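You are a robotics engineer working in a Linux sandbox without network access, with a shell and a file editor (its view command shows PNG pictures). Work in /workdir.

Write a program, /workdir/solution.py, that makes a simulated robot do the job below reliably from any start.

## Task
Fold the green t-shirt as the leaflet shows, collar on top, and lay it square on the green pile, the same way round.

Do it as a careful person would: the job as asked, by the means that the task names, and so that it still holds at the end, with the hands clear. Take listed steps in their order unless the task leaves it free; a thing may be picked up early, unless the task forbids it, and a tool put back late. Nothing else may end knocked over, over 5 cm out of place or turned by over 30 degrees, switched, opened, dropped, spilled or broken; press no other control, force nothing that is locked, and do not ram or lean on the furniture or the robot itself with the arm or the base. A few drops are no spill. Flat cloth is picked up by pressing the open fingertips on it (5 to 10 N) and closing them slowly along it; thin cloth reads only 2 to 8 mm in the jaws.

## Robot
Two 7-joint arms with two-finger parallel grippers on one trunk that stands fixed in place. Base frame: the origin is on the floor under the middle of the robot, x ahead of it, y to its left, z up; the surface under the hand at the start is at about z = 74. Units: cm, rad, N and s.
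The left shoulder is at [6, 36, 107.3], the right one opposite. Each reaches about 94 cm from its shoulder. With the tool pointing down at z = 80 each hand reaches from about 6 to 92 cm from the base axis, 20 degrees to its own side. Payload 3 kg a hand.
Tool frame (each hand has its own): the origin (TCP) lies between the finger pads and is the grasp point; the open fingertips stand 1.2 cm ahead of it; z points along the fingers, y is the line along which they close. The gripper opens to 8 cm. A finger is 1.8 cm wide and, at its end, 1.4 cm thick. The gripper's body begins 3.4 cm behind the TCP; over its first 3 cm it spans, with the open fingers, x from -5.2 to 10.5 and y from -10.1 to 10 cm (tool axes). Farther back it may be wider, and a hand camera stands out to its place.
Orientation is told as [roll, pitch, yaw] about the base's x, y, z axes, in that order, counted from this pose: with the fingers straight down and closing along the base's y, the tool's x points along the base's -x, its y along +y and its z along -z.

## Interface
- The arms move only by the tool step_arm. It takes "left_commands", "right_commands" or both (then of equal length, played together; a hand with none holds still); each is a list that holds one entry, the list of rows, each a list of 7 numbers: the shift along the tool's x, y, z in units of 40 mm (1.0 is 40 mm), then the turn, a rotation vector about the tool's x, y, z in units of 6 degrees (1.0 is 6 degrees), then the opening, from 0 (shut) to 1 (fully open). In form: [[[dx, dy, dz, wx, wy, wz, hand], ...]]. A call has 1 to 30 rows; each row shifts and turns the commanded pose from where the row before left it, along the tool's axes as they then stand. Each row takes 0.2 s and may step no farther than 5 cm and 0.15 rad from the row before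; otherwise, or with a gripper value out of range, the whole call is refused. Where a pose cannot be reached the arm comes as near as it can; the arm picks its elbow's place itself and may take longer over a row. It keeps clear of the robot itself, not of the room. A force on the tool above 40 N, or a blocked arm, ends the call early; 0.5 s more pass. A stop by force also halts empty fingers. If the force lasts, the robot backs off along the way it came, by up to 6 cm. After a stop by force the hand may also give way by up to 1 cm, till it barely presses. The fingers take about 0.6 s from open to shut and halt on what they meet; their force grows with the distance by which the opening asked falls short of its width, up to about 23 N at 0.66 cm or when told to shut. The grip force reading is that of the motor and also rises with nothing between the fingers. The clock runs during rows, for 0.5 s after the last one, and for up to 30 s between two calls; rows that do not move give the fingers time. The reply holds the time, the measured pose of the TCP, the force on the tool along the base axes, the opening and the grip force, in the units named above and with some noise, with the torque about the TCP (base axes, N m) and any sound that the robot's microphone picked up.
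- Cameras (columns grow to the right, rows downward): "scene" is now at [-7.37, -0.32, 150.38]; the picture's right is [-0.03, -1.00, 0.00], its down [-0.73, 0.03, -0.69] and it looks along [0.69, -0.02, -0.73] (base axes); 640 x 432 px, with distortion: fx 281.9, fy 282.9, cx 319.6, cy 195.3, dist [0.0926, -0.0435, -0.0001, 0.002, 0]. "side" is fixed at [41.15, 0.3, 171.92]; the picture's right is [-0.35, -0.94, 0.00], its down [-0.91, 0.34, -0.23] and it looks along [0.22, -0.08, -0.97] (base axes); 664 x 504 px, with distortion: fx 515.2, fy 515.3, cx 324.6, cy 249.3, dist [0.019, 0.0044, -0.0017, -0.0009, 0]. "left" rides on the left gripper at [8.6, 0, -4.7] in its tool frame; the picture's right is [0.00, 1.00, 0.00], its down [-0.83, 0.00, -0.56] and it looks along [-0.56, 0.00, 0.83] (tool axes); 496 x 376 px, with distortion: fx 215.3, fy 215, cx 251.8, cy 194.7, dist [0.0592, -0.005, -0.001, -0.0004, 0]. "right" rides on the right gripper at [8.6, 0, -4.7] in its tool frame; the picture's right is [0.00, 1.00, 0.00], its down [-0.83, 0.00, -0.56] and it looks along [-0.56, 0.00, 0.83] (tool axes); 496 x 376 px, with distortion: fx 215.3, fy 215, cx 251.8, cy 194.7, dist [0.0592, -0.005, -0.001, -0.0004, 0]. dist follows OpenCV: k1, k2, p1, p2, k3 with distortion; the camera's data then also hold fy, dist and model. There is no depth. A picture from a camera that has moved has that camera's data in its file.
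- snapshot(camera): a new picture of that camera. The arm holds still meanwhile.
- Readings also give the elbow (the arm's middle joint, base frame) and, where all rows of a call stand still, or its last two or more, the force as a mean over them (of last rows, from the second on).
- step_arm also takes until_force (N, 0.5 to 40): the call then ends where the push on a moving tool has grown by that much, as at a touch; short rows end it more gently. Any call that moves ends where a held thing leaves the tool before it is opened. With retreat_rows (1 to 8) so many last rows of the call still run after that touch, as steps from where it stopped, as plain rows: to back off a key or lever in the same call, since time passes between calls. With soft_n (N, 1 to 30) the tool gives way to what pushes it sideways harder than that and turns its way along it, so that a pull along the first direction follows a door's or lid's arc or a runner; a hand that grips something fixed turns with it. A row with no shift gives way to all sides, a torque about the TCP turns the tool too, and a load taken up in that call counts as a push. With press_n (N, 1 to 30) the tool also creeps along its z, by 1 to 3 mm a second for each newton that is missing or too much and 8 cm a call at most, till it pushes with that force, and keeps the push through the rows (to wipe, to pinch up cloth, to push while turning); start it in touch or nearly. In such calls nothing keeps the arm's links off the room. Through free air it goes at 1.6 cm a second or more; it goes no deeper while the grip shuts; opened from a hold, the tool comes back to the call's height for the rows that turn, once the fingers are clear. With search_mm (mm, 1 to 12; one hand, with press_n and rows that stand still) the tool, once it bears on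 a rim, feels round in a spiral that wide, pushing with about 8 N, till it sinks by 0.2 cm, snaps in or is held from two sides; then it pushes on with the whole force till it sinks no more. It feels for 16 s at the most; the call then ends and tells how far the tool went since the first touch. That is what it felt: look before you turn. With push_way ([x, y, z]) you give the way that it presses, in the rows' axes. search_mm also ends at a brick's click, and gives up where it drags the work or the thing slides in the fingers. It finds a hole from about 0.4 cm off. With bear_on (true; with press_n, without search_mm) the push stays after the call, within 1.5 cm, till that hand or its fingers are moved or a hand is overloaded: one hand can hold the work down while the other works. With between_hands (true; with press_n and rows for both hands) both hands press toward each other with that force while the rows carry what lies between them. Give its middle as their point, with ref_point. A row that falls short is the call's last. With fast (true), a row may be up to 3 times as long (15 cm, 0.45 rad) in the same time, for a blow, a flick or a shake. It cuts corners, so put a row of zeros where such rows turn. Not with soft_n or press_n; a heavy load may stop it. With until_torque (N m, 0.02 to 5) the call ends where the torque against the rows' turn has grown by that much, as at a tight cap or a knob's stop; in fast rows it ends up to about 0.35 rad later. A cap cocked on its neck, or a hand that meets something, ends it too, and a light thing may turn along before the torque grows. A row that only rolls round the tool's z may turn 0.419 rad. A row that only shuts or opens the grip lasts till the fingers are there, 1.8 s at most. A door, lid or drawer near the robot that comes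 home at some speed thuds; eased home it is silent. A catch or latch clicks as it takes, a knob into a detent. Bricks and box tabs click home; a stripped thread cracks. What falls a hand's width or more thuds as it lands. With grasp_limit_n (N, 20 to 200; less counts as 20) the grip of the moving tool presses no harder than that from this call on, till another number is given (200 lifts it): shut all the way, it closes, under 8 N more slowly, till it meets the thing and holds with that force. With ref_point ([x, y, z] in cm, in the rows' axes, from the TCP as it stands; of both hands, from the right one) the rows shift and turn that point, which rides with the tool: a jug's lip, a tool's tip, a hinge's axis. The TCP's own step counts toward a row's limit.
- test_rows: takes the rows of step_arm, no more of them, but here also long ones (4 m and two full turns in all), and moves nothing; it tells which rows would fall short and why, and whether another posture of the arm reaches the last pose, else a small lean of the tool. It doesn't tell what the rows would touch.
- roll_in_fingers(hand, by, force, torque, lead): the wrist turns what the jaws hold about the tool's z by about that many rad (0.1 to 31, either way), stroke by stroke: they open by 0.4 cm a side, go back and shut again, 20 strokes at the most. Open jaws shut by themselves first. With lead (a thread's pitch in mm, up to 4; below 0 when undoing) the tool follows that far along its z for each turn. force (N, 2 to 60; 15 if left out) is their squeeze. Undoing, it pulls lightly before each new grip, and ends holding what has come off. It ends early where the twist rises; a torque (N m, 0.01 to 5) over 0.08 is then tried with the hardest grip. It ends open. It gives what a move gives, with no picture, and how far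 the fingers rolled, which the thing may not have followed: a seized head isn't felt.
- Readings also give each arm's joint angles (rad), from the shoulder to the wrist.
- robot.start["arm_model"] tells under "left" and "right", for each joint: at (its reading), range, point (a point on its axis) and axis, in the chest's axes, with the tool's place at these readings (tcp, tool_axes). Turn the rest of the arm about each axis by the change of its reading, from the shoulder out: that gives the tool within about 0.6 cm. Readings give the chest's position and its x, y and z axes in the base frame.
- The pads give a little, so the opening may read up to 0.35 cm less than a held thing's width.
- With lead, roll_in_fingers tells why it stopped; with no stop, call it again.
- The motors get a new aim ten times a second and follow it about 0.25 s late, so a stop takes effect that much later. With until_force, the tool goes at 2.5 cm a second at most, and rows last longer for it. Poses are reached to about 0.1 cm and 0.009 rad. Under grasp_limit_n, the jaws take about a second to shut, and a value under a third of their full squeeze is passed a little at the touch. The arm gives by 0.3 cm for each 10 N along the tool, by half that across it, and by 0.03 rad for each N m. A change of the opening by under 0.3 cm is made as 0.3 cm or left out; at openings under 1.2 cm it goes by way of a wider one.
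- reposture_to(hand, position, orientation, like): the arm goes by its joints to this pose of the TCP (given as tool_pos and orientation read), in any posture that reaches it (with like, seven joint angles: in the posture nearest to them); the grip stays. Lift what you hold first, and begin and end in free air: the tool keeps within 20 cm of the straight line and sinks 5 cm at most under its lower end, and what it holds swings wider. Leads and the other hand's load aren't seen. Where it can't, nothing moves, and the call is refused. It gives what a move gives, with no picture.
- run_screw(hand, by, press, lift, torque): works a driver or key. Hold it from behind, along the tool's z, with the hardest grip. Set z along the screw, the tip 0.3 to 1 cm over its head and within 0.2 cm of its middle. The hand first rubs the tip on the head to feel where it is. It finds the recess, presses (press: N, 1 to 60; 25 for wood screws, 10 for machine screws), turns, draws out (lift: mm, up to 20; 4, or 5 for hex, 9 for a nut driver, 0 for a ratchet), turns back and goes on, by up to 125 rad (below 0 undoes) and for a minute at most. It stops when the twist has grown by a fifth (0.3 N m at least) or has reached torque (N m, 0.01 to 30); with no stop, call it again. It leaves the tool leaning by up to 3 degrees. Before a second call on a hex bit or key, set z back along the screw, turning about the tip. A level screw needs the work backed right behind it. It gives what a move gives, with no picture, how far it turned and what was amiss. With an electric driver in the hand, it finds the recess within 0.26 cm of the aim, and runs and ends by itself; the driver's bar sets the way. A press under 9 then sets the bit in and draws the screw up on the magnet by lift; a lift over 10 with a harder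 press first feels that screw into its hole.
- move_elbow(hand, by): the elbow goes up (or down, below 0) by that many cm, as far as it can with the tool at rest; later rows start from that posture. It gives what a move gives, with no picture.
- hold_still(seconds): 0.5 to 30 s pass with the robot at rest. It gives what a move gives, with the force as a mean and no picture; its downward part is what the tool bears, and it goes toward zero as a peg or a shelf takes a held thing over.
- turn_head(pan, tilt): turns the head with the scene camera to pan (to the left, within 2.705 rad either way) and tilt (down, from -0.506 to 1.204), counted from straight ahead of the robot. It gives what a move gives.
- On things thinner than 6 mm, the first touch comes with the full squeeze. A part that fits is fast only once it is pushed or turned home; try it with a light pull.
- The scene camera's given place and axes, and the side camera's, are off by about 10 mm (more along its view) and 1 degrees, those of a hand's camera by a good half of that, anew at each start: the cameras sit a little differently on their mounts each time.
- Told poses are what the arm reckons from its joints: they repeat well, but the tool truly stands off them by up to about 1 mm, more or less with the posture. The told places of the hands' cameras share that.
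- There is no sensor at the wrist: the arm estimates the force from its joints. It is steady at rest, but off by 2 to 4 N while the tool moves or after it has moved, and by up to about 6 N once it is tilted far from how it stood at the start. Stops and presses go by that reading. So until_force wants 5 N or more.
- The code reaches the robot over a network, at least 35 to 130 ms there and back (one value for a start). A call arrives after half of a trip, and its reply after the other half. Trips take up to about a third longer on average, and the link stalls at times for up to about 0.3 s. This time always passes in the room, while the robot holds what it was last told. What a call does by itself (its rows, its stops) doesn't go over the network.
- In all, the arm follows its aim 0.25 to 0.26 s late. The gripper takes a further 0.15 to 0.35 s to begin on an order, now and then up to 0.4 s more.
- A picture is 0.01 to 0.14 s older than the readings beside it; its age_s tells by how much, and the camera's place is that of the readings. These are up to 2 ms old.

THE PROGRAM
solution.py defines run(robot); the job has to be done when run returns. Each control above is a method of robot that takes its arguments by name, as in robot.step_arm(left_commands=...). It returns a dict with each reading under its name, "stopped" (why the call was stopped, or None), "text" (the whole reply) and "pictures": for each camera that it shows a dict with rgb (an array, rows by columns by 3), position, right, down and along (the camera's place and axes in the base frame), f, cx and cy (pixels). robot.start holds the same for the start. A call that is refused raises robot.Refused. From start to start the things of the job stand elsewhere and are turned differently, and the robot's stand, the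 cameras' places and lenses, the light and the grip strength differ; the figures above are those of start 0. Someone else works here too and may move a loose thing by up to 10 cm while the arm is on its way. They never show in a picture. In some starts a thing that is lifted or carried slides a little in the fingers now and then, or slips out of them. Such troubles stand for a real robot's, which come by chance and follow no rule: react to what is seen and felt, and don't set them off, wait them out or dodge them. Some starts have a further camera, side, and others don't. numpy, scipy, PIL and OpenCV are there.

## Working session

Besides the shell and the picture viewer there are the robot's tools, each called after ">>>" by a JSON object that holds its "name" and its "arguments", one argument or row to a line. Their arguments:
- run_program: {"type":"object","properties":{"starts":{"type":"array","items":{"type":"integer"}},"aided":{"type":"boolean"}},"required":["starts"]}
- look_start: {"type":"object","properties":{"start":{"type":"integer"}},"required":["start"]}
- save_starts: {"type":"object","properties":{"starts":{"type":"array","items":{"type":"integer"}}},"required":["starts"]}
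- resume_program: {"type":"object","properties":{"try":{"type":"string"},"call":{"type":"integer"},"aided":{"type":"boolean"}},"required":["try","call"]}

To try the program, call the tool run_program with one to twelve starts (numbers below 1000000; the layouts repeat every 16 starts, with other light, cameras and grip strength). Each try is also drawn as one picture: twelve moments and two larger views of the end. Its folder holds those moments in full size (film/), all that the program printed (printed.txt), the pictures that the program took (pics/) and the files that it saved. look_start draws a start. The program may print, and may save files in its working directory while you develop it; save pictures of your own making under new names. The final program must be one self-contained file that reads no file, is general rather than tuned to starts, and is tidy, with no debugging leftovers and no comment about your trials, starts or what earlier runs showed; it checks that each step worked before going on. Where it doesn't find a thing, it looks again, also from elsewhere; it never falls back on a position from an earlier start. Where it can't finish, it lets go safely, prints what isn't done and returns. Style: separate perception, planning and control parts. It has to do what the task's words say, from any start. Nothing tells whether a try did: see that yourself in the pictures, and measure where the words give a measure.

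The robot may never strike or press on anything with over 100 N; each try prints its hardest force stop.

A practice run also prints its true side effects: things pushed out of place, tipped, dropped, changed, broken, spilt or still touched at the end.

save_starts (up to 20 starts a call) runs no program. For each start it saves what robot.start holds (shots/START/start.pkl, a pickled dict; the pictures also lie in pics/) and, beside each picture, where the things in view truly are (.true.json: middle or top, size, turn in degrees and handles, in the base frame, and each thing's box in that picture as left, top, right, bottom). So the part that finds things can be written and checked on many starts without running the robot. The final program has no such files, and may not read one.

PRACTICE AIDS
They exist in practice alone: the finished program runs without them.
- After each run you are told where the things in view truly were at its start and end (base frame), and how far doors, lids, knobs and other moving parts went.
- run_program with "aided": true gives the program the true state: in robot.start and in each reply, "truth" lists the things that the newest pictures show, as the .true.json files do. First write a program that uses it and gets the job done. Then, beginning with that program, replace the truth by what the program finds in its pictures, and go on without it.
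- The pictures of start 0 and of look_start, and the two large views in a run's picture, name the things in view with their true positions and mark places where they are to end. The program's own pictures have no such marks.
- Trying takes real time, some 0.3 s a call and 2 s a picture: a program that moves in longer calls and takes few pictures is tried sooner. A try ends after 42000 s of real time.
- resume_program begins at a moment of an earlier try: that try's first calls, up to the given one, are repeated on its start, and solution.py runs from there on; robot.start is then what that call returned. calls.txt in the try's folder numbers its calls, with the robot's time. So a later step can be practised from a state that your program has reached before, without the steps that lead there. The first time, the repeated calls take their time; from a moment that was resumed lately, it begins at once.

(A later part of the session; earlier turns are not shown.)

```bash
cd /workdir; ls -la . src dev; wc -l src/*.py dev/*.py
```

```text
.:
total 100
drwxr-xr-x  9 agent agent  4096 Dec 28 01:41 .
drwxr-xr-x 22 root  root   4096 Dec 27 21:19 ..
drwxr-xr-x  2 agent agent  4096 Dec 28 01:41 __pycache__
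drwxr-xr-x  2 agent agent  4096 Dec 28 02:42 dev
drwxr-xr-x  2 agent agent  4096 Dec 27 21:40 pics
drwxr-xr-x 39 agent agent  4096 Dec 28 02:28 runs
drwxr-xr-x 18 agent agent  4096 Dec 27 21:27 shots
-rw-r--r--  1 agent agent 60926 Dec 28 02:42 solution.py
drwxr-xr-x  2 agent agent  4096 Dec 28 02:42 src
drwxr-xr-x  3 agent agent  4096 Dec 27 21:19 start0

dev:
total 160
drwxr-xr-x 2 agent agent  4096 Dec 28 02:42 .
drwxr-xr-x 9 agent agent  4096 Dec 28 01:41 ..
-rw-r--r-- 1 agent agent  5721 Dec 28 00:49 ctl.py
-rw-r--r-- 1 agent agent  2019 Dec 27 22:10 devlog.py
-rw-r--r-- 1 agent agent   590 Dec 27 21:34 e1.py
-rw-r--r-- 1 agent agent  1227 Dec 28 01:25 e10.py
-rw-r--r-- 1 agent agent   924 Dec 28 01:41 e11.py
-rw-r--r-- 1 agent agent  1905 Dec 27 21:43 e2.py
-rw-r--r-- 1 agent agent  6028 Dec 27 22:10 e3.py
-rw-r--r-- 1 agent agent   793 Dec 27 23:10 e4.py
-rw-r--r-- 1 agent agent   911 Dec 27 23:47 e5.py
-rw-r--r-- 1 agent agent  2783 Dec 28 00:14 e6.py
-rw-r--r-- 1 agent agent  3009 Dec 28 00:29 e6lib.py
-rw-r--r-- 1 agent agent   412 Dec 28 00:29 e7.py
-rw-r--r-- 1 agent agent  1328 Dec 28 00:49 e8.py
-rw-r--r-- 1 agent agent   189 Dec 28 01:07 e9.py
-rw-r--r-- 1 agent agent  2422 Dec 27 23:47 exlib.py
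-rw-r--r-- 1 agent agent  1698 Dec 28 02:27 fake.py
-rw-r--r-- 1 agent agent  1568 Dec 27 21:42 kin0.py
-rw-r--r-- 1 agent agent 16469 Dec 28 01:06 lib.py
-rw-r--r-- 1 agent agent  3506 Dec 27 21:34 lib0.py
-rwxr-xr-x 1 agent agent   289 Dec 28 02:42 mk.sh
-rw-r--r-- 1 agent agent  1878 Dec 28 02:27 p1.py
-rw-r--r-- 1 agent agent  6594 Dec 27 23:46 per.py
-rw-r--r-- 1 agent agent  4154 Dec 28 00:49 per2.py
-rw-r--r-- 1 agent agent   926 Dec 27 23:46 show.py
-rw-r--r-- 1 agent agent  1974 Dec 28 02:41 t.py
-rw-r--r-- 1 agent agent   929 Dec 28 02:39 t2.py
-rw-r--r-- 1 agent agent   212 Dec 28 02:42 v1.py
-rw-r--r-- 1 agent agent  1293 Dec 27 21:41 viz.py
-rw-r--r-- 1 agent agent  4530 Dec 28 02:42 zdev.py

src:
total 76
drwxr-xr-x 2 agent agent  4096 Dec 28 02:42 .
drwxr-xr-x 9 agent agent  4096 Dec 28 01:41 ..
-rw-r--r-- 1 agent agent  2162 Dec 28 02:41 a_head.py
-rw-r--r-- 1 agent agent 15021 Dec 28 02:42 b_per.py
-rw-r--r-- 1 agent agent 12732 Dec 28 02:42 c_plan.py
-rw-r--r-- 1 agent agent  5770 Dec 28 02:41 d_ctl.py
-rw-r--r-- 1 agent agent 20499 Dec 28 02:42 e_job.py
    89 src/a_head.py
   308 src/b_per.py
   259 src/c_plan.py
   113 src/d_ctl.py
   420 src/e_job.py
   115 dev/ctl.py
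    31 dev/devlog.py
    14 dev/e1.py
    19 dev/e10.py
    18 dev/e11.py
    35 dev/e2.py
   102 dev/e3.py
    15 dev/e4.py
    11 dev/e5.py
    52 dev/e6.py
    54 dev/e6lib.py
     8 dev/e7.py
    20 dev/e8.py
     6 dev/e9.py
    47 dev/exlib.py
    27 dev/fake.py
    27 dev/kin0.py
   305 dev/lib.py
    65 dev/lib0.py
    36 dev/p1.py
   115 dev/per.py
    75 dev/per2.py
    18 dev/show.py
    27 dev/t.py
    17 dev/t2.py
     6 dev/v1.py
    21 dev/viz.py
    73 dev/zdev.py
  2548 total
```

```bash
cd /workdir; cat src/a_head.py src/b_per.py
```

```text
"""Spreads a crumpled t-shirt, folds it as the leaflet shows and lays it on its pile.

Lengths are in cm and angles in rad, in the robot's base frame.
"""
import itertools
import time

import cv2
import numpy as np
from scipy.optimize import least_squares
from scipy.spatial.transform import Rotation

HANDS = ('left', 'right')
SIGN = {'left': 1, 'right': -1}
TABLE = 74.0
SHIRT_LENGTH, SHIRT_WIDTH = 42.6, 32.0
SLEEVE = (34.0, 24.5)   # its tip's distance from the hem and from the middle line


class Trouble(Exception):
    """A step did not turn out as it should."""


# ---------------------------------------------------------------- geometry

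def unit(v):
    v = np.asarray(v, float)
    return v / max(np.linalg.norm(v), 1e-9)


def heading(v):
    return float(np.arctan2(v[1], v[0]))


def along(angle):
    return np.array([np.cos(angle), np.sin(angle)])


def across(v):
    return np.array([-v[1], v[0]])


def wrap(angle):
    return (angle + np.pi) % (2 * np.pi) - np.pi


def at(xy, z):
    return np.array([xy[0], xy[1], z], float)


def distance(a, b):
    return np.linalg.norm(np.asarray(a, float) - b, axis=-1)


def other(hand):
    return 'right' if hand == 'left' else 'left'


def spin(vector):
    return cv2.Rodrigues(np.array(vector, float))[0]


class Frame:
    """Axes in the table's plane: u runs along `axis`, v to the left of it."""

    def __init__(self, origin, axis):
        self.origin, self.axis = np.array(origin, float), unit(axis)

    def local(self, points):
        return (np.asarray(points) - self.origin) @ np.array([self.axis, across(self.axis)]).T

    def world(self, u, v):
        return self.origin + u * self.axis + v * across(self.axis)


class Pile(Frame):
    """The top shirt of the pile; its axis points to the collar."""

    def __init__(self, origin, axis, length, width):
        super().__init__(origin, axis)
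        self.length, self.width = length, width

    def corners(self):
        return np.array([self.world(u * self.length / 2, v * self.width / 2) for u in (-1, 1) for v in (-1, 1)])

    def moved_to(self, origin):
        return Pile(origin, self.axis, self.length, self.width)


# ---------------------------------------------------------------- perception

class View:
    """A picture and its camera, corrected by the error of the camera's mount."""

    def __init__(self, picture, camera, mount=None):
        self.picture, self.camera = picture, camera
        self.told_axes = np.array([picture['right'], picture['down'], picture['along']], float).T
        self.remount(np.zeros(6) if mount is None else mount)

    def remount(self, mount):
        self.place = np.array(self.picture['position'], float) + self.told_axes @ mount[:3]
        self.axes = self.told_axes @ spin(mount[3:])

    def project(self, points):
        lens = self.picture
        q = (np.asarray(points, float) - self.place) @ self.axes
        depth = np.maximum(q[..., 2], 1e-3)
        x, y = q[..., 0] / depth, q[..., 1] / depth
        k1, k2, p1, p2, k3 = lens['dist']
        outside = x * x + y * y > 2.6
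        r2 = np.minimum(x * x + y * y, 2.6)
        gain = 1 + r2 * (k1 + r2 * (k2 + r2 * k3))
        u = lens['f'] * (x * gain + 2 * p1 * x * y + p2 * (r2 + 2 * x * x)) + lens['cx']
        v = lens['fy'] * (y * gain + 2 * p2 * x * y + p1 * (r2 + 2 * y * y)) + lens['cy']
        return np.clip(np.stack([np.where(outside, -1e3, u), v], -1), -1e4, 1e4)

    def sample(self, points):
        rgb = np.ascontiguousarray(self.picture['rgb'])
        u, v = np.moveaxis(self.project(points).astype(np.float32), -1, 0)
        seen = (u > 1) & (u < rgb.shape[1] - 2) & (v > 1) & (v < rgb.shape[0] - 2)
        return cv2.remap(rgb, u, v, cv2.INTER_LINEAR).astype(np.float32), seen


class Chart:
    """A view resampled on the level plane at `depth`, or on the upright plane x = `depth`."""

    def __init__(self, view, low, high, depth, cell=0.2, upright=False, least_green=0.06):
        self.cell = cell
        a, b = np.meshgrid(np.arange(low[0], high[0], cell), np.arange(low[1], high[1], cell), indexing='ij')
        self.xy = np.stack([a, b], -1)
        self.rgb, self.seen = view.sample(np.insert(self.xy, 0 if upright else 2, depth, axis=-1))
        red, green, blue = np.moveaxis(cv2.GaussianBlur(self.rgb, (0, 0), 0.6), -1, 0)
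        greenness = (green - red) / (green + red + 8)
        sure = (greenness > 0.15) & (green > blue) & self.seen
        rest = self.seen & ~sure
        level = (np.median(greenness[sure]) + np.median(greenness[rest])) / 2 if sure.any() and rest.any() else 0.15
        self.green = (greenness > np.clip(level, least_green, 0.17)) & (green > 0.98 * blue) & self.seen
        pale = np.minimum(red, green)
        self.yellow = (pale - blue > 0.42 * pale) & (red > 0.85 * green) & (green > 0.68 * red) & self.seen

    def cells(self, length):
        return int(round(length / self.cell))

    def area(self, mask):
        return float(mask.sum()) * self.cell ** 2

    def middle(self, mask):
        return self.xy[mask].mean(0)

    def blobs(self, mask, least):
        """The connected parts of a mask that cover `least` cm2 or more, largest first."""
        _, labels, stats, _ = cv2.connectedComponentsWithStats(mask.astype(np.uint8), connectivity=4)
        areas = stats[1:, cv2.CC_STAT_AREA] * self.cell ** 2
        return [labels == k + 1 for k in np.argsort(-areas) if areas[k] >= least]

    def rim(self, mask):
        outline = max(contours(mask), key=len)[:, 0]
        return self.xy[outline[:, 1], outline[:, 0]]

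    def covers(self, points):
        """Which cells lie within the convex hull of these points."""
        cells = np.round((np.asarray(points) - self.xy[0, 0]) / self.cell).astype(np.int32)
        mask = np.zeros(self.seen.shape, np.uint8)
        return cv2.fillConvexPoly(mask, cv2.convexHull(np.ascontiguousarray(cells[:, ::-1])), 1) > 0


def contours(mask):
    return cv2.findContours(mask.astype(np.uint8), cv2.RETR_EXTERNAL, cv2.CHAIN_APPROX_NONE)[0]


def filled(mask):
    return cv2.drawContours(np.zeros(mask.shape, np.uint8), contours(mask), -1, 1, -1) > 0


def grown(mask, cells):
    disc = cv2.getStructuringElement(cv2.MORPH_ELLIPSE, (2 * abs(cells) + 1,) * 2)
    return (cv2.dilate if cells > 0 else cv2.erode)(mask.astype(np.uint8), disc) > 0


def fit_line(x, y):
    """The line (slope, offset) that most of the points follow, and their scatter about it."""
    if len(x) < 8 or np.ptp(x) < 2:
        raise Trouble('an edge of the shirt is not to be seen')
    weight = np.ones(len(x))
    for _ in range(5):
        line = np.polyfit(x, y, 1, w=weight)
        miss = y - np.polyval(line, x)
        weight = 1 / np.sqrt(1 + (miss / 0.3) ** 2)
    return line, float(np.percentile(np.abs(miss), 90))


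class Shape(Frame):
    """An outline with one square end and two sides that are straight for a stretch of u.
    u runs from that end, v from the middle between the sides; the given frame is a first guess."""

    def __init__(self, points, origin, axis, straight):
        super().__init__(origin, axis)
        u, v = self.local(points).T
        self.origin = self.world(u.min() + 1, np.median(v[u < u.min() + straight[1]]))
        for _ in range(4):
            u, v = self.local(points).T
            body = (u > straight[0]) & (u < straight[1])
            (left, left_scatter), (right, right_scatter) = (fit_line(u[body & (v * s > 0)], v[body & (v * s > 0)])
                                                            for s in (1, -1))
            self.width = float(np.polyval(left - right, np.mean(straight)))
            end = (u < 7) & (np.abs(v) < self.width / 2 - 2.5)
            (self.skew, start), end_scatter = fit_line(v[end], u[end])
            self.scatter = max(left_scatter, right_scatter, end_scatter)
            slope, offset = (left + right) / 2
            self.origin, self.axis = self.world(start, offset), along(heading(self.axis) + np.arctan(slope))
        self.u, self.v = self.local(points).T
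        self.length = float(self.u[np.abs(self.v) < 8].max(initial=0))

    def _share(self, values, percent):
        if not len(values):
            raise Trouble('a corner of the shirt is not to be seen')
        return float(np.percentile(values, percent))

    def side(self, s, u):
        """v of the outline at u, on the side whose sign is s."""
        return s * self._share(s * self.v[(np.abs(self.u - u) < 0.9) & (self.v * s > 0)], 80)

    def foot(self, v):
        """u of the square end at v."""
        return self._share(self.u[(np.abs(self.v - v) < 0.9) & (self.u < 12)], 20)

    def corner(self, s, from_end, from_side):
        """(u, v) of a point just inside a corner of the square end."""
        v = self.side(s, self.foot(s * (self.width / 2 - 3)) + 2) - s * from_side
        return self.foot(v - s * max(0, 2 - from_side)) + from_end, v

    def outermost(self, s, start):
        """(u, v) of the outline's widest bulge on side s, beyond u = start."""
        reach = np.where(self.u > start, self.v * s, -99)
        best = reach > reach.max() - 1.2
        return float(np.median(self.u[best])), s * float(np.median(reach[best]))


class Cloth:
    """The loose shirt as a view shows it on the table, with the pile left out."""

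    def __init__(self, view, low, high, pile, leaflet, z=TABLE + 0.6):
        wide = view.camera == 'scene'
        self.chart = chart = Chart(view, low, high, z, 0.5 if wide else 0.2, least_green=0.14 if wide else 0.06)
        apart = ~grown(chart.covers(pile.corners()), chart.cells(3 if wide else 1.2)) & (leaflet.local(chart.xy)[..., 0] < 6)
        blobs = chart.blobs(grown(grown(chart.green, 2), -2) & apart, 100)
        if not blobs:
            raise Trouble('the shirt is not to be seen')
        self.mask = filled(blobs[0])
        self.rim, self.area = chart.rim(self.mask), chart.area(self.mask)
        self.shows_print = chart.area(grown(self.mask & ~blobs[0], -1)) > 12

    def _depth(self):
        return cv2.distanceTransform(self.mask.astype(np.uint8), cv2.DIST_L2, 5) * self.chart.cell

    def middle(self):
        depth = self._depth()
        return self.chart.middle(depth > 0.85 * depth.max())

    def tip(self, way):
        """A place to pinch just inside the part that lies farthest along `way`."""
        points = self.chart.xy[self._depth() > 1.1]
        return points[np.argmax(points @ way)]

    def shape(self, guess, straight):
        return Shape(self.rim, guess.origin, guess.axis, straight)


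def hanging_outline(view, left, right):
    """For a shirt stretched between two hands: whether it hangs as a square with a level hem,
    how deep it hangs, and where its lowest part is (0 at the right hand, 1 at the left)."""
    chart = Chart(view, (right[1], TABLE + 3), (left[1], left[2] - 3), (left[0] + right[0]) / 2, 0.4, True, 0.13)
    held = [blob for blob in chart.blobs(grown(grown(chart.green, 1), -1), 100) if blob[:, -8:].any()]
    if not held:
        return False, 0.0, 0.5
    drops = np.where(held[0], left[2] - chart.xy[..., 1], 0).max(1)
    deepest = np.percentile(drops, 95)
    level = (drops > deepest - 5).sum() * chart.cell
    square = deepest > 0.65 * SHIRT_LENGTH and level > 0.78 * SHIRT_WIDTH
    return square, float(deepest), float(np.mean(np.flatnonzero(drops >= deepest)) / len(drops))


def print_marks(view, near, z):
    """Three marks of a shirt's print near a place: the sun, and the white part's left and right end."""
    chart = Chart(view, near - 22, near + 22, z)
    blue = chart.rgb[..., 2]
    body = filled(grown(grown(chart.green, 5), -5))
    for sun in chart.blobs(chart.yellow & grown(body, -4), 6):
        middle = chart.middle(sun)
        close = (distance(chart.xy, middle) < 14.5) & body
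        base, bright = np.median(blue[chart.green & close]), np.percentile(blue[close], 93)
        weight = np.clip((blue - base) / max(bright - base, 1) * 2.5 - 0.75, 0, 1) * close
        parts = chart.blobs(weight > 0.5, 3)
        if chart.area(sun) > 20 or bright < 1.4 * base or not parts:
            continue
        white = np.any(parts, axis=0)
        if not 35 < chart.area(white) < 110 or not chart.seen[grown(white | sun, 3)].all():
            continue
        white = grown(white, 2)
        centre = np.average(chart.xy[white], 0, weight[white])
        spread, axes = np.linalg.eigh(np.cov(chart.xy[white].T, aweights=weight[white]))
        arm = axes[:, 1] * np.sqrt(spread[1]) * np.sign(across(middle - centre) @ axes[:, 1])
        return np.array([middle, centre + arm, centre - arm])
    return None


def print_frame(marks):
    """The print's own axes: u points to the collar."""
    return Frame(marks.mean(0), across(marks[2] - marks[1]))


def calibrate(views, near, top):
    """Each camera's mount error, such that all views agree on where the pile's print is."""
    cameras = sorted({view.camera for view in views})
    scale = np.concatenate([np.repeat([1.0, 0.017] if c == 'scene' else [0.55, 0.01], 3) for c in cameras])
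    found = [(view, print_marks(view, near, top)) for view in views]
    found = [(view, marks) for view, marks in found if marks is not None]
    if any(sum(view.camera == hand for view, _ in found) < 2 for hand in HANDS):
        raise Trouble('the print on the pile was not seen often enough')
    pixels = [view.project(np.insert(marks, 2, top, axis=1)) for view, marks in found]

    def mounts(x):
        return dict(zip(cameras, (x[6:] * scale).reshape(-1, 6)))

    def misfit(x):
        marks, errors, mount = np.insert(x[:6].reshape(3, 2), 2, top, axis=1), [x[6:]], mounts(x)
        for (view, _), seen in zip(found, pixels):
            view.remount(mount[view.camera])
            error = view.project(marks) - seen
            errors += [error.mean(0) / 0.5, (error - error.mean(0)).ravel() / 0.35]
        return np.concatenate(errors)

    first = np.r_[np.median([marks for _, marks in found], 0).ravel(), np.zeros(len(scale))]
    return mounts(least_squares(misfit, first, loss='soft_l1', f_scale=2.0, max_nfev=12).x)


def find_pile_roughly(view, z):
    """Where the pile's print is, from a view of the whole table."""
    chart = Chart(view, (15, -75), (100, 75), z, 0.4, least_green=0.14)
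    for sun in chart.blobs(chart.yellow & filled(grown(grown(chart.green, 3), -3)), 4):
        marks = print_marks(view, chart.middle(sun), z)
        if marks is not None:
            return print_frame(marks)
    raise Trouble('the pile is not to be seen')


def measure_pile(view, near, top):
    """The pile's top shirt, from a view from above."""
    marks = print_marks(view, near, top)
    if marks is None:
        raise Trouble('the pile is not where it was')
    frame = print_frame(marks)
    chart = Chart(view, frame.origin - 22, frame.origin + 22, top - 1)
    u, v = np.moveaxis(frame.local(chart.xy), -1, 0)
    body = filled(grown(grown(chart.green & (np.abs(v) < 14) & (np.abs(u - 4) < 16), 3), -3))
    shape = Shape(chart.rim(chart.blobs(body, 0)[0]), frame.world(-6, 0), frame.axis, (2.5, 18))
    return Pile(shape.world(shape.length / 2, 0), shape.axis, shape.length, shape.width)


def measure_stack(view, pile, top):
    """The outline of the pile with the shirt on it, and whether the shirt's print shows."""
    chart = Chart(view, pile.origin - 26, pile.origin + 26, top + 1)
    blobs = chart.blobs(filled(grown(grown(chart.green, 3), -3)), 150)
    if not blobs:
        raise Trouble('the pile is not where it was')
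    return chart.rim(blobs[0]), print_marks(view, pile.origin, top + 2) is not None


def find_leaflet(view, z):
    """The foot of the leaflet as a frame (u points behind it), and half its width."""
    chart = Chart(view, (45, -75), (125, 75), z, 0.5)
    blue = chart.rgb[..., 2]
    white = (blue > 1.5 * np.median(blue[chart.seen])) | (blue > 215)
    for sheet in chart.blobs(grown(grown(white & chart.seen, 2), -2), 400):
        if chart.area(chart.covers(chart.xy[sheet]) & chart.green) < 60:
            continue
        outline = cv2.approxPolyDP(cv2.convexHull(chart.rim(sheet).astype(np.float32)), 1.5, True)[:, 0]
        sides = [(a, b) for a, b in zip(outline, np.roll(outline, 1, 0))
                 if abs(b[1] - a[1]) > max(25, abs(b[0] - a[0]))]
        if sides:
            a, b = sorted(min(sides, key=lambda side: side[0][0] + side[1][0]), key=lambda p: p[1])
            return Frame((a + b) / 2, across(a - b)), float(distance(a, b)) / 2
    raise Trouble('the leaflet is not to be seen')


def find_table_edges(view, pile, z):
    """x of the table's near edge and y of its right edge, where it turns dark."""
    chart = Chart(view, (8, -85), (pile[0] + 22, 25), z, 0.5)
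    x, y = chart.xy[:, 0, 0], chart.xy[0, :, 1]
    light = np.ma.masked_array(chart.rgb[..., 0], ~chart.seen | grown(filled(chart.green), 4))
    wood = np.ma.median(light[x > pile[0] - 8])
    rows = np.ma.median(light[:, y > -20], axis=1).filled(wood)
    near = max(x[(rows < 0.6 * wood) & (x < pile[0])], default=x[0])
    columns = np.ma.median(light[x > near + 8], axis=0).filled(0)
    return float(near), float(max(y[(columns < 0.55 * wood) & (y < pile[1] - 8)], default=y[0]))
```

```bash
cd /workdir; cat src/c_plan.py src/d_ctl.py
```

```text
# ---------------------------------------------------------------- planning

SHOULDER = {'left': np.array([6.0, 36.0, 107.3]), 'right': np.array([6.0, -36.0, 107.3])}
YAW_RANGE = {'left': (-3.4, 1.8), 'right': (-1.8, 3.4)}   # counted from the bearing of the tool
EASY_SPAN = (24.0, 68.5)                                  # shoulder to wrist
DOWN = np.diag([-1.0, 1.0, -1.0])
FINGERTIP = 1.2
PINCH_HEIGHT = TABLE + 1.25
FOLD_LOSS = 0.7                                           # what the bend of a fold takes from its width
PUSH_CONE = 0.28                                          # the pile follows a push this far off square
SPLAY = 0.24                                              # lets the hands work side by side


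class Pose:
    """Where a hand is to go. At yaw 0 its camera is on the robot's side; `lean` tilts the fingers
    that way by its length; `opening` is in cm. A yaw or opening of None stays as it is."""

    def __init__(self, p, yaw=None, lean=(0.0, 0.0), opening=None):
        self.p, self.yaw, self.lean, self.opening = np.array(p, float), yaw, np.array(lean, float), opening

    def shifted(self, by):
        return Pose(self.p + by, self.yaw, self.lean, self.opening)


def bearing(hand, p):
    return heading(np.asarray(p)[:2] - SHOULDER[hand][:2])


def tool_axes(yaw, lean):
    return spin([lean[1], -lean[0], 0]) @ spin([0, 0, yaw]) @ DOWN


def wrist_span(hand, p, lean):
    """The distance from shoulder to wrist; takes arrays of places and leans."""
    def normed(v):
        return v / np.linalg.norm(v, axis=-1, keepdims=True)

    tilt = np.linalg.norm(lean, axis=-1, keepdims=True)
    z = np.concatenate([lean * np.sinc(tilt / np.pi), -np.cos(tilt)], -1)
    flange = p - 21.0 * z - SHOULDER[hand]
    out = normed(flange * [1, 1, 0])
    return np.linalg.norm(flange - 8.8 * normed(out - (out * z).sum(-1, keepdims=True) * z), axis=-1)


def strain(hand, p, lean):
    """How far a pose lies outside of the arm's easy reach."""
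    span = wrist_span(hand, p, np.asarray(lean, float))
    return np.maximum(0, np.maximum(EASY_SPAN[0] - span, span - EASY_SPAN[1]))


def leaning(hand, p, way, low, high, base=(0.0, 0.0)):
    """The least lean along `way`, within limits and on top of `base`, that brings p into easy reach."""
    amounts = np.r_[0, np.arange(low, high + 0.01, 0.02)]
    leans = base + amounts[:, None] * way
    return leans[np.argmin(strain(hand, np.asarray(p, float), leans) + 0.1 * np.abs(amounts))]


def aloft(hand, p, yaw=None, opening=None):
    """A pose in the air; the nearer the table, the less it may lean."""
    most = np.clip(0.3 + 0.05 * (p[2] - TABLE - 3), 0.3, 0.9)
    return Pose(p, yaw, leaning(hand, p, along(bearing(hand, p)), -most, most), opening)


def pinching(hand, xy, yaw, opening, z=PINCH_HEIGHT):
    """A pose on the cloth; it leans only so that both fingertips stay level."""
    return Pose(at(xy, z), yaw, leaning(hand, at(xy, z), along(yaw), -0.4, 0.3), opening)


def sideways(hand, forward=0.0):
    """The yaw that closes the fingers along `forward` and has the camera on the hand's own side."""
    return forward - SIGN[hand] * np.pi / 2


def parked(hand):
    return Pose([42, 54 * SIGN[hand], 108], 0.25 * SIGN[hand], opening=8)


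def viewpoint(hand, target, height):
    """A pose from which the hand's camera looks down on a place from about that height."""
    yaw = bearing(hand, target)
    p, lean = at(target - 3 * along(yaw), TABLE + height - 7), -0.3 * along(yaw)
    while wrist_span(hand, p, lean) > EASY_SPAN[1]:
        p, lean = p - at(along(yaw), 0), 0.93 * lean
    while wrist_span(hand, p, lean) < EASY_SPAN[0] + 6:
        p = p + at(along(yaw), 0)
    return Pose(p, yaw, lean, 8)


def calibration_poses(hand, target, count=4):
    """Poses that show the target from well-spread sides and in well-spread parts of the picture."""
    camera, sight = np.array([8.6, 0, -4.7]), np.array([[0, 1, 0], [-0.83, 0, -0.56], [-0.56, 0, 0.83]]).T
    poses, traits = [], []
    for dx, dy, tilt in itertools.product(range(-36, 25, 10), range(-35, 36, 10), (-0.25, 0.25)):
        p = at(target[:2] + [dx, dy], TABLE + 32)
        if p[0] < 28 or distance(p[:2], SHOULDER[hand][:2]) < 36:
            continue
        for yaw in bearing(hand, p) + np.linspace(*(0.75 * np.array(YAW_RANGE[hand])), 8):
            lean = tilt * along(yaw)
            axes = tool_axes(yaw, lean)
            x, y, depth = (target - p - axes @ camera) @ axes @ sight
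            if 25 < depth < 46 and abs(x) < 0.5 * depth and -0.35 < y / depth < 0.08 and not strain(hand, p, lean):
                poses.append(Pose(p, yaw, lean, 8))
                traits.append([*along(yaw), 1.5 * x / depth, 2 * y / depth])
    if len(poses) < count:
        raise Trouble('the pile is out of reach')
    traits = np.array(traits)
    chosen = [int(np.argmax(distance(traits, traits.mean(0))))]
    while len(chosen) < count:
        chosen.append(int(np.argmax(distance(traits[:, None], traits[chosen]).min(1))))
    return sorted((poses[k] for k in chosen), key=lambda pose: -SIGN[hand] * pose.yaw)


def side_by_side(hand, frame, u, v, z, freedom, splay=SPLAY, opening=None):
    """One hand's pose when both work close together, their fingers closing along the frame's axis."""
    p = at(frame.world(u, v), z)
    lean = leaning(hand, p, frame.axis, *freedom, -SIGN[hand] * splay * across(frame.axis))
    return Pose(p, sideways(hand, heading(frame.axis)), lean, opening)


def arc(start, end, bulge, last_height):
    """The points that an edge passes when it is turned over from one place on the table to another."""
    t = np.linspace(0, np.pi, 9)[1:, None]
    heights = PINCH_HEIGHT + bulge * distance(start, end) / 2 * np.sin(t) + (last_height - PINCH_HEIGHT) * t / np.pi
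    return np.hstack([start + (end - start) * (1 - np.cos(t)) / 2, heights])


def hem_lay(hand, start, hem, half):
    """The ways that hang the shirt from its hem and lay it down again, the hem going to `hem`."""
    def stop(back, height):
        p = at(hem + [-back, SIGN[hand] * half], TABLE + height)
        return aloft(hand, p, sideways(hand)) if height > 10 else pinching(hand, p, sideways(hand), None, p[2])

    up = [aloft(hand, at(start + [-4, 0], TABLE + 7)), stop(22, 28), stop(38, 48)]
    return up, [stop(42, 43), stop(30, 30), stop(9, 8), stop(0.5, 2.2)]


def side_fold(hand, start, end, forward, at_hem, last_height):
    """Poses above, on and with one end of a side. The hand at the sleeve leans out of the other arm's way."""
    if at_hem:
        grip = pinching(hand, start, forward, 3.0)
        return [grip.shifted([0, 0, 10]), grip] + [aloft(hand, p) for p in arc(start, end, 0.8, last_height)]
    grip = pinching(hand, start, forward - SIGN[hand] * np.pi, 3.0)
    way = [Pose(p, grip.yaw, along(bearing(hand, p)) * min(0.35, 0.06 * (p[2] - TABLE - 2)), opening)
           for p, opening in [(grip.p + [0, 0, 8], 3.0)] + [(p, None) for p in arc(start, end, 0.8, last_height)]]
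    return [way[0], grip] + way[1:]


def hem_fold(hand, start, end, forward):
    """Poses above, on and with one corner of the hem."""
    frame = Frame((0, 0), along(forward))
    grip = side_by_side(hand, frame, *frame.local(start), PINCH_HEIGHT + 0.1, (0, 0), 0.12, 3.4)
    return [grip.shifted([0, 0, 10]), grip] + [side_by_side(hand, frame, *frame.local(p[:2]), p[2], (-0.2, 0.2), 0.2)
                                               for p in arc(start, end, 0.85, TABLE + 4)]


LAY_PATH = ((14.0, 27.0), (14.0, 21.0), (7.0, 18.5), (-4.0, 9.0), (-9.6, 2.9))   # (u, height) over the pile


def packet_lay(hand, pile, top, v):
    """The way that lays the hanging packet on the pile, collar end first."""
    return [side_by_side(hand, pile, u, v, top + z, (0, min(0.85, 0.2 + 0.04 * z))) for u, z in LAY_PATH]


def pushing(hand, face, way, loaded):
    """Poses in which the open fingers touch the middle of a side of the pile, to push it along `way`.
    They lean to keep the gripper clear of a shirt that lies on top."""
    p = at(face - 1.5 * way, TABLE + 1.95) if loaded else at(face - 0.9 * way, TABLE + 2)
    middle = bearing(hand, p) + np.mean(YAW_RANGE[hand])
    turns = [wrap(heading(w) - middle) for w in ([-way] if loaded else [way, -way])]
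    return [Pose(p, middle + turn, 0.7 * way * loaded, 8) for turn in sorted(turns, key=abs)]


def pushes(pile, goal):
    """Straight pushes that take the pile toward a goal, best first: (the side's middle, its inward normal, the shift)."""
    u, v = pile.local(goal)
    ends, sides = (pile.axis, u, v, pile.length), (across(pile.axis), v, u, pile.width)
    if abs(u) < PUSH_CONE * abs(v) + 1.5:
        order = [sides]
    elif abs(v) < PUSH_CONE * abs(u) + 1.5:
        order = [ends]
    else:
        order = [ends, sides] if u > 0 else [sides, ends]
    for axis, ahead, _, size in order:
        way = axis * np.sign(ahead)
        aside = np.clip((goal - pile.origin) @ across(way), -PUSH_CONE * abs(ahead), PUSH_CONE * abs(ahead))
        yield pile.origin - way * (size / 2 + 0.4), way, way * abs(ahead) + aside * across(way)


class Room:
    """The free part of the table."""

    def __init__(self, near_edge, right_edge, leaflet, half_width):
        self.near_edge, self.right_edge = near_edge, right_edge
        self.leaflet, self.half_width = leaflet, half_width

    def far_limit(self, low, high):
        """x of the leaflet's foot between two values of y; takes arrays."""
        foot = np.array([self.leaflet.world(0, v) for v in np.linspace(-1, 1, 22) * self.half_width])
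        within = (foot[:, 1] > np.asarray(low)[..., None]) & (foot[:, 1] < np.asarray(high)[..., None])
        return np.where(within, foot[:, 0], 120).min(-1)


def beyond(value, limit):
    return np.maximum(value - limit, 0)


def hem_cost(room, hems):
    """How badly it suits to spread the shirt, collar toward the robot, with the middle of its hem at these places."""
    x, y = hems.T
    cost = 5 * beyond(x + 7.6, room.far_limit(y - 19, y + 19)) + 0.3 * beyond(x + 10, room.far_limit(y - 19, y + 19))
    cost += 4 * beyond(room.near_edge + SLEEVE[0] + 2.5, x) + 0.4 * beyond(room.near_edge + SHIRT_LENGTH + 1, x)
    for hand in HANDS:
        def radius(back, aside):
            return distance(hems + [-back, SIGN[hand] * aside], SHOULDER[hand][:2])
        cost += 3 * beyond(28, radius(40, 7)) + 0.2 * beyond(34, radius(40, 7))
        cost += 3 * beyond(radius(SLEEVE[0], -SLEEVE[1]), 78) + 3 * beyond(radius(1, 3), 79.5)
    return cost + 0.3 * beyond(x, 72) + 0.03 * np.abs(y)


def pile_cost(room, pile, top, places):
    """How badly it suits to lay the shirt on the pile at these places."""
    cost = np.zeros(len(places))
    for hand in HANDS:
        side = SIGN[hand] * across(pile.axis)
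        (first, height), last = LAY_PATH[0], LAY_PATH[-1][0]
        p = np.insert(places + first * pile.axis + 7 * side, 2, top + height, axis=1)
        cost += 4 * beyond(wrist_span(hand, p, 0.75 * pile.axis - SPLAY * side), EASY_SPAN[1])
        cost += 3 * beyond(28, distance(places + last * pile.axis + 7 * side, SHOULDER[hand][:2]))
    for corner in pile.corners() - pile.origin:
        x, y = (places + corner).T
        cost += 2 * beyond(room.near_edge - 2, x) + 2 * beyond(room.right_edge - 1, y)
        cost += 2 * beyond(x + 6, room.far_limit(y - 4, y + 4))
    return cost


def overlap(pile, places, hems):
    """How far the pile at each place would reach into the room needed by the shirt at each hem."""
    corners = pile.corners() - pile.origin
    rim = np.concatenate([np.linspace(corners[a], corners[b], 5) for a, b in ((0, 1), (1, 3), (3, 2))])
    depth = np.zeros((len(places), len(hems)))
    for point in rim:
        x, y = np.moveaxis((places + point)[:, None] - hems, -1, 0)
        sleeve = np.minimum(y + SLEEVE[1] + 3, 9.5 - np.abs(x + SLEEVE[0]))
        depth = np.maximum(depth, np.maximum(y + SHIRT_WIDTH / 2 + 4.5, sleeve))
    return depth


def lay_out(room, pile, top):
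    """Where to spread the shirt and where the pile has to be to take it, moving the pile as little as can be."""
    hems = np.array(list(itertools.product(np.arange(54.0, 78), np.arange(-4.0, 15, 2))))
    shifts = np.array(list(itertools.product(np.arange(-14.0, 19, 2), np.arange(-32.0, 27, 2))))
    places = pile.origin + shifts @ np.array([pile.axis, across(pile.axis)])
    short, long = np.sort(np.abs(shifts), axis=1).T
    effort = 4.0 * (long > 0) + 3.0 * (short > PUSH_CONE * long) + 0.15 * distance(shifts, 0)
    cost = hem_cost(room, hems) + (pile_cost(room, pile, top, places) + effort)[:, None] + 4 * overlap(pile, places, hems)
    place, hem = np.unravel_index(np.argmin(cost), cost.shape)
    return hems[hem], places[place]


# ---------------------------------------------------------------- control

class Arms:
    """Turns poses into rows for the robot. A hand's state is (x, y, z, yaw, lean x, lean y, opening)."""

    def __init__(self, robot):
        self.robot, self.reading, self.state = robot, robot.start, {}
        for hand in HANDS:
            self._resume(hand, 0.0 if self.reading[hand + '_grip_force'] > 5 else self.width(hand))

    def position(self, hand):
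        return np.array(self.reading[hand + '_tool_pos'], float)

    def width(self, hand):
        return float(self.reading[hand + '_gripper_width'])

    def holds(self, hand):
        return self.state[hand][6] == 0 and self.width(hand) > 0.07

    def pose(self, hand):
        state = self.state[hand]
        return Pose(state[:3], state[3], state[4:6])

    def _resume(self, hand, opening):
        """Takes the measured pose as the one to go on from."""
        axes = Rotation.from_euler('xyz', self.reading[hand + '_orientation']).as_matrix() @ DOWN
        lean = unit(axes[:2, 2]) * np.arccos(np.clip(-axes[2, 2], -1, 1))
        yaw = heading((tool_axes(0, lean) @ DOWN).T @ axes @ DOWN[:, 0])
        middle = bearing(hand, self.position(hand)) + np.mean(YAW_RANGE[hand])
        self.state[hand] = np.r_[self.position(hand), middle + wrap(yaw - middle), lean, opening]

    def _knots(self, hand, poses):
        knots = [self.state[hand]]
        for pose in poses:
            yaw, opening = knots[-1][[3, 6]]
            knots.append(np.r_[pose.p, yaw if pose.yaw is None else pose.yaw, pose.lean,
                               opening if pose.opening is None else pose.opening])
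        return np.array(knots)

    def _timed(self, ways, speed):
        """The hands' states row by row; the hands pass their n-th poses together."""
        knots = {hand: self._knots(hand, poses) for hand, poses in ways.items()}
        steps = np.array([np.diff(k, axis=0) for k in knots.values()])
        turns = np.abs(steps[..., 3]) + np.linalg.norm(steps[..., 4:6], axis=-1)
        spans = np.maximum(np.linalg.norm(steps[..., :3], axis=-1) / (0.2 * speed), turns / (0.36 if speed > 24 else 0.14))
        marks = np.r_[0, np.cumsum(np.maximum(spans.max(0), 1e-3))]
        pace = np.ones(int(np.ceil(marks[-1])))
        if speed > 6:
            pace = np.r_[0.5, pace[1:], 0.5]
        ticks = np.cumsum(pace) / pace.sum() * marks[-1]
        return {hand: np.stack([np.interp(ticks, marks, part) for part in k.T], 1) for hand, k in knots.items()}

    def _rows(self, hand, states):
        rows = []
        for last, state in zip([self.state[hand], *states], states):
            before, after = tool_axes(last[3], last[4:6]), tool_axes(state[3], state[4:6])
            turn = Rotation.from_matrix(before.T @ after).as_rotvec() / np.radians(6)
            rows.append(np.r_[before.T @ (state[:3] - last[:3]) / 4, turn, np.clip(state[6] / 8, 0, 1)].tolist())
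        return rows

    def _play(self, states, **options):
        """Runs the rows and returns why they were cut short, if they were."""
        for i in range(0, len(next(iter(states.values()))), 30):
            part = {hand: s[i:i + 30] for hand, s in states.items()}
            self.reading = self.robot.step_arm(**{hand + '_commands': [self._rows(hand, s)] for hand, s in part.items()},
                                               **options)
            stopped = self.reading['stopped'] or ('out of reach' if 'out of reach' in self.reading['text'] else None)
            for hand, s in part.items():
                self.state[hand] = s[-1].copy()
                if stopped or distance(s[-1][:3], self.position(hand)) > 1.0:
                    self._resume(hand, s[-1][6])
            if stopped:
                return stopped
        return None

    def attempt(self, ways, speed=45.0, **options):
        """Leads each hand through its poses; returns why the move was cut short, if it was."""
        if speed > 24:
            options['fast'] = True
        return self._play(self._timed(ways, speed), **options)

    def move(self, ways, speed=45.0):
        stopped = self.attempt(ways, speed)
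        if stopped:
            raise Trouble(f'a move was cut short ({stopped})')

    def can_follow(self, ways):
        """Whether the arms could pass through these poses from where they are; moves nothing."""
        rows = {}
        for hand, poses in ways.items():
            knots = self._knots(hand, poses)
            rows[hand + '_commands'] = [self._rows(hand, np.vstack([(knots[0] + knots[1]) / 2, knots[1:]]))]
        return 'fall short' not in self.robot.test_rows(**rows)['text']

    def grip(self, hands, opening):
        self._play({hand: np.array([np.r_[self.state[hand][:6], opening]]) for hand in hands})

    def twisted(self, hand):
        """Whether the arm has drifted far from its plain elbow-up posture."""
        joints = self.reading[hand + '_joint angles']
        out = along(bearing(hand, self.position(hand)))
        swing = (np.array(self.reading[hand + '_elbow'][:2]) - SHOULDER[hand][:2]) @ across(out)
        return abs(joints[4]) > 1.2 or joints[5] < 0.2 or abs(joints[2]) > 1.3 or abs(swing) > 12

    def reposture(self, hand, pose):
        """Goes to a pose by the joints, ending in the plain posture."""
        out, wrist = -SIGN[hand] * bearing(hand, pose.p), -SIGN[hand] * (bearing(hand, pose.p) - pose.yaw)
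        orientation = Rotation.from_matrix(tool_axes(pose.yaw, pose.lean) @ DOWN).as_euler('xyz')
        self.reading = self.robot.reposture_to(hand=hand, position=pose.p.tolist(), orientation=orientation.tolist(),
                                               like=[out, -0.3, 0.0, 2.4, 0.0, 1.1, wrist])
        self._resume(hand, self.state[hand][6])
```

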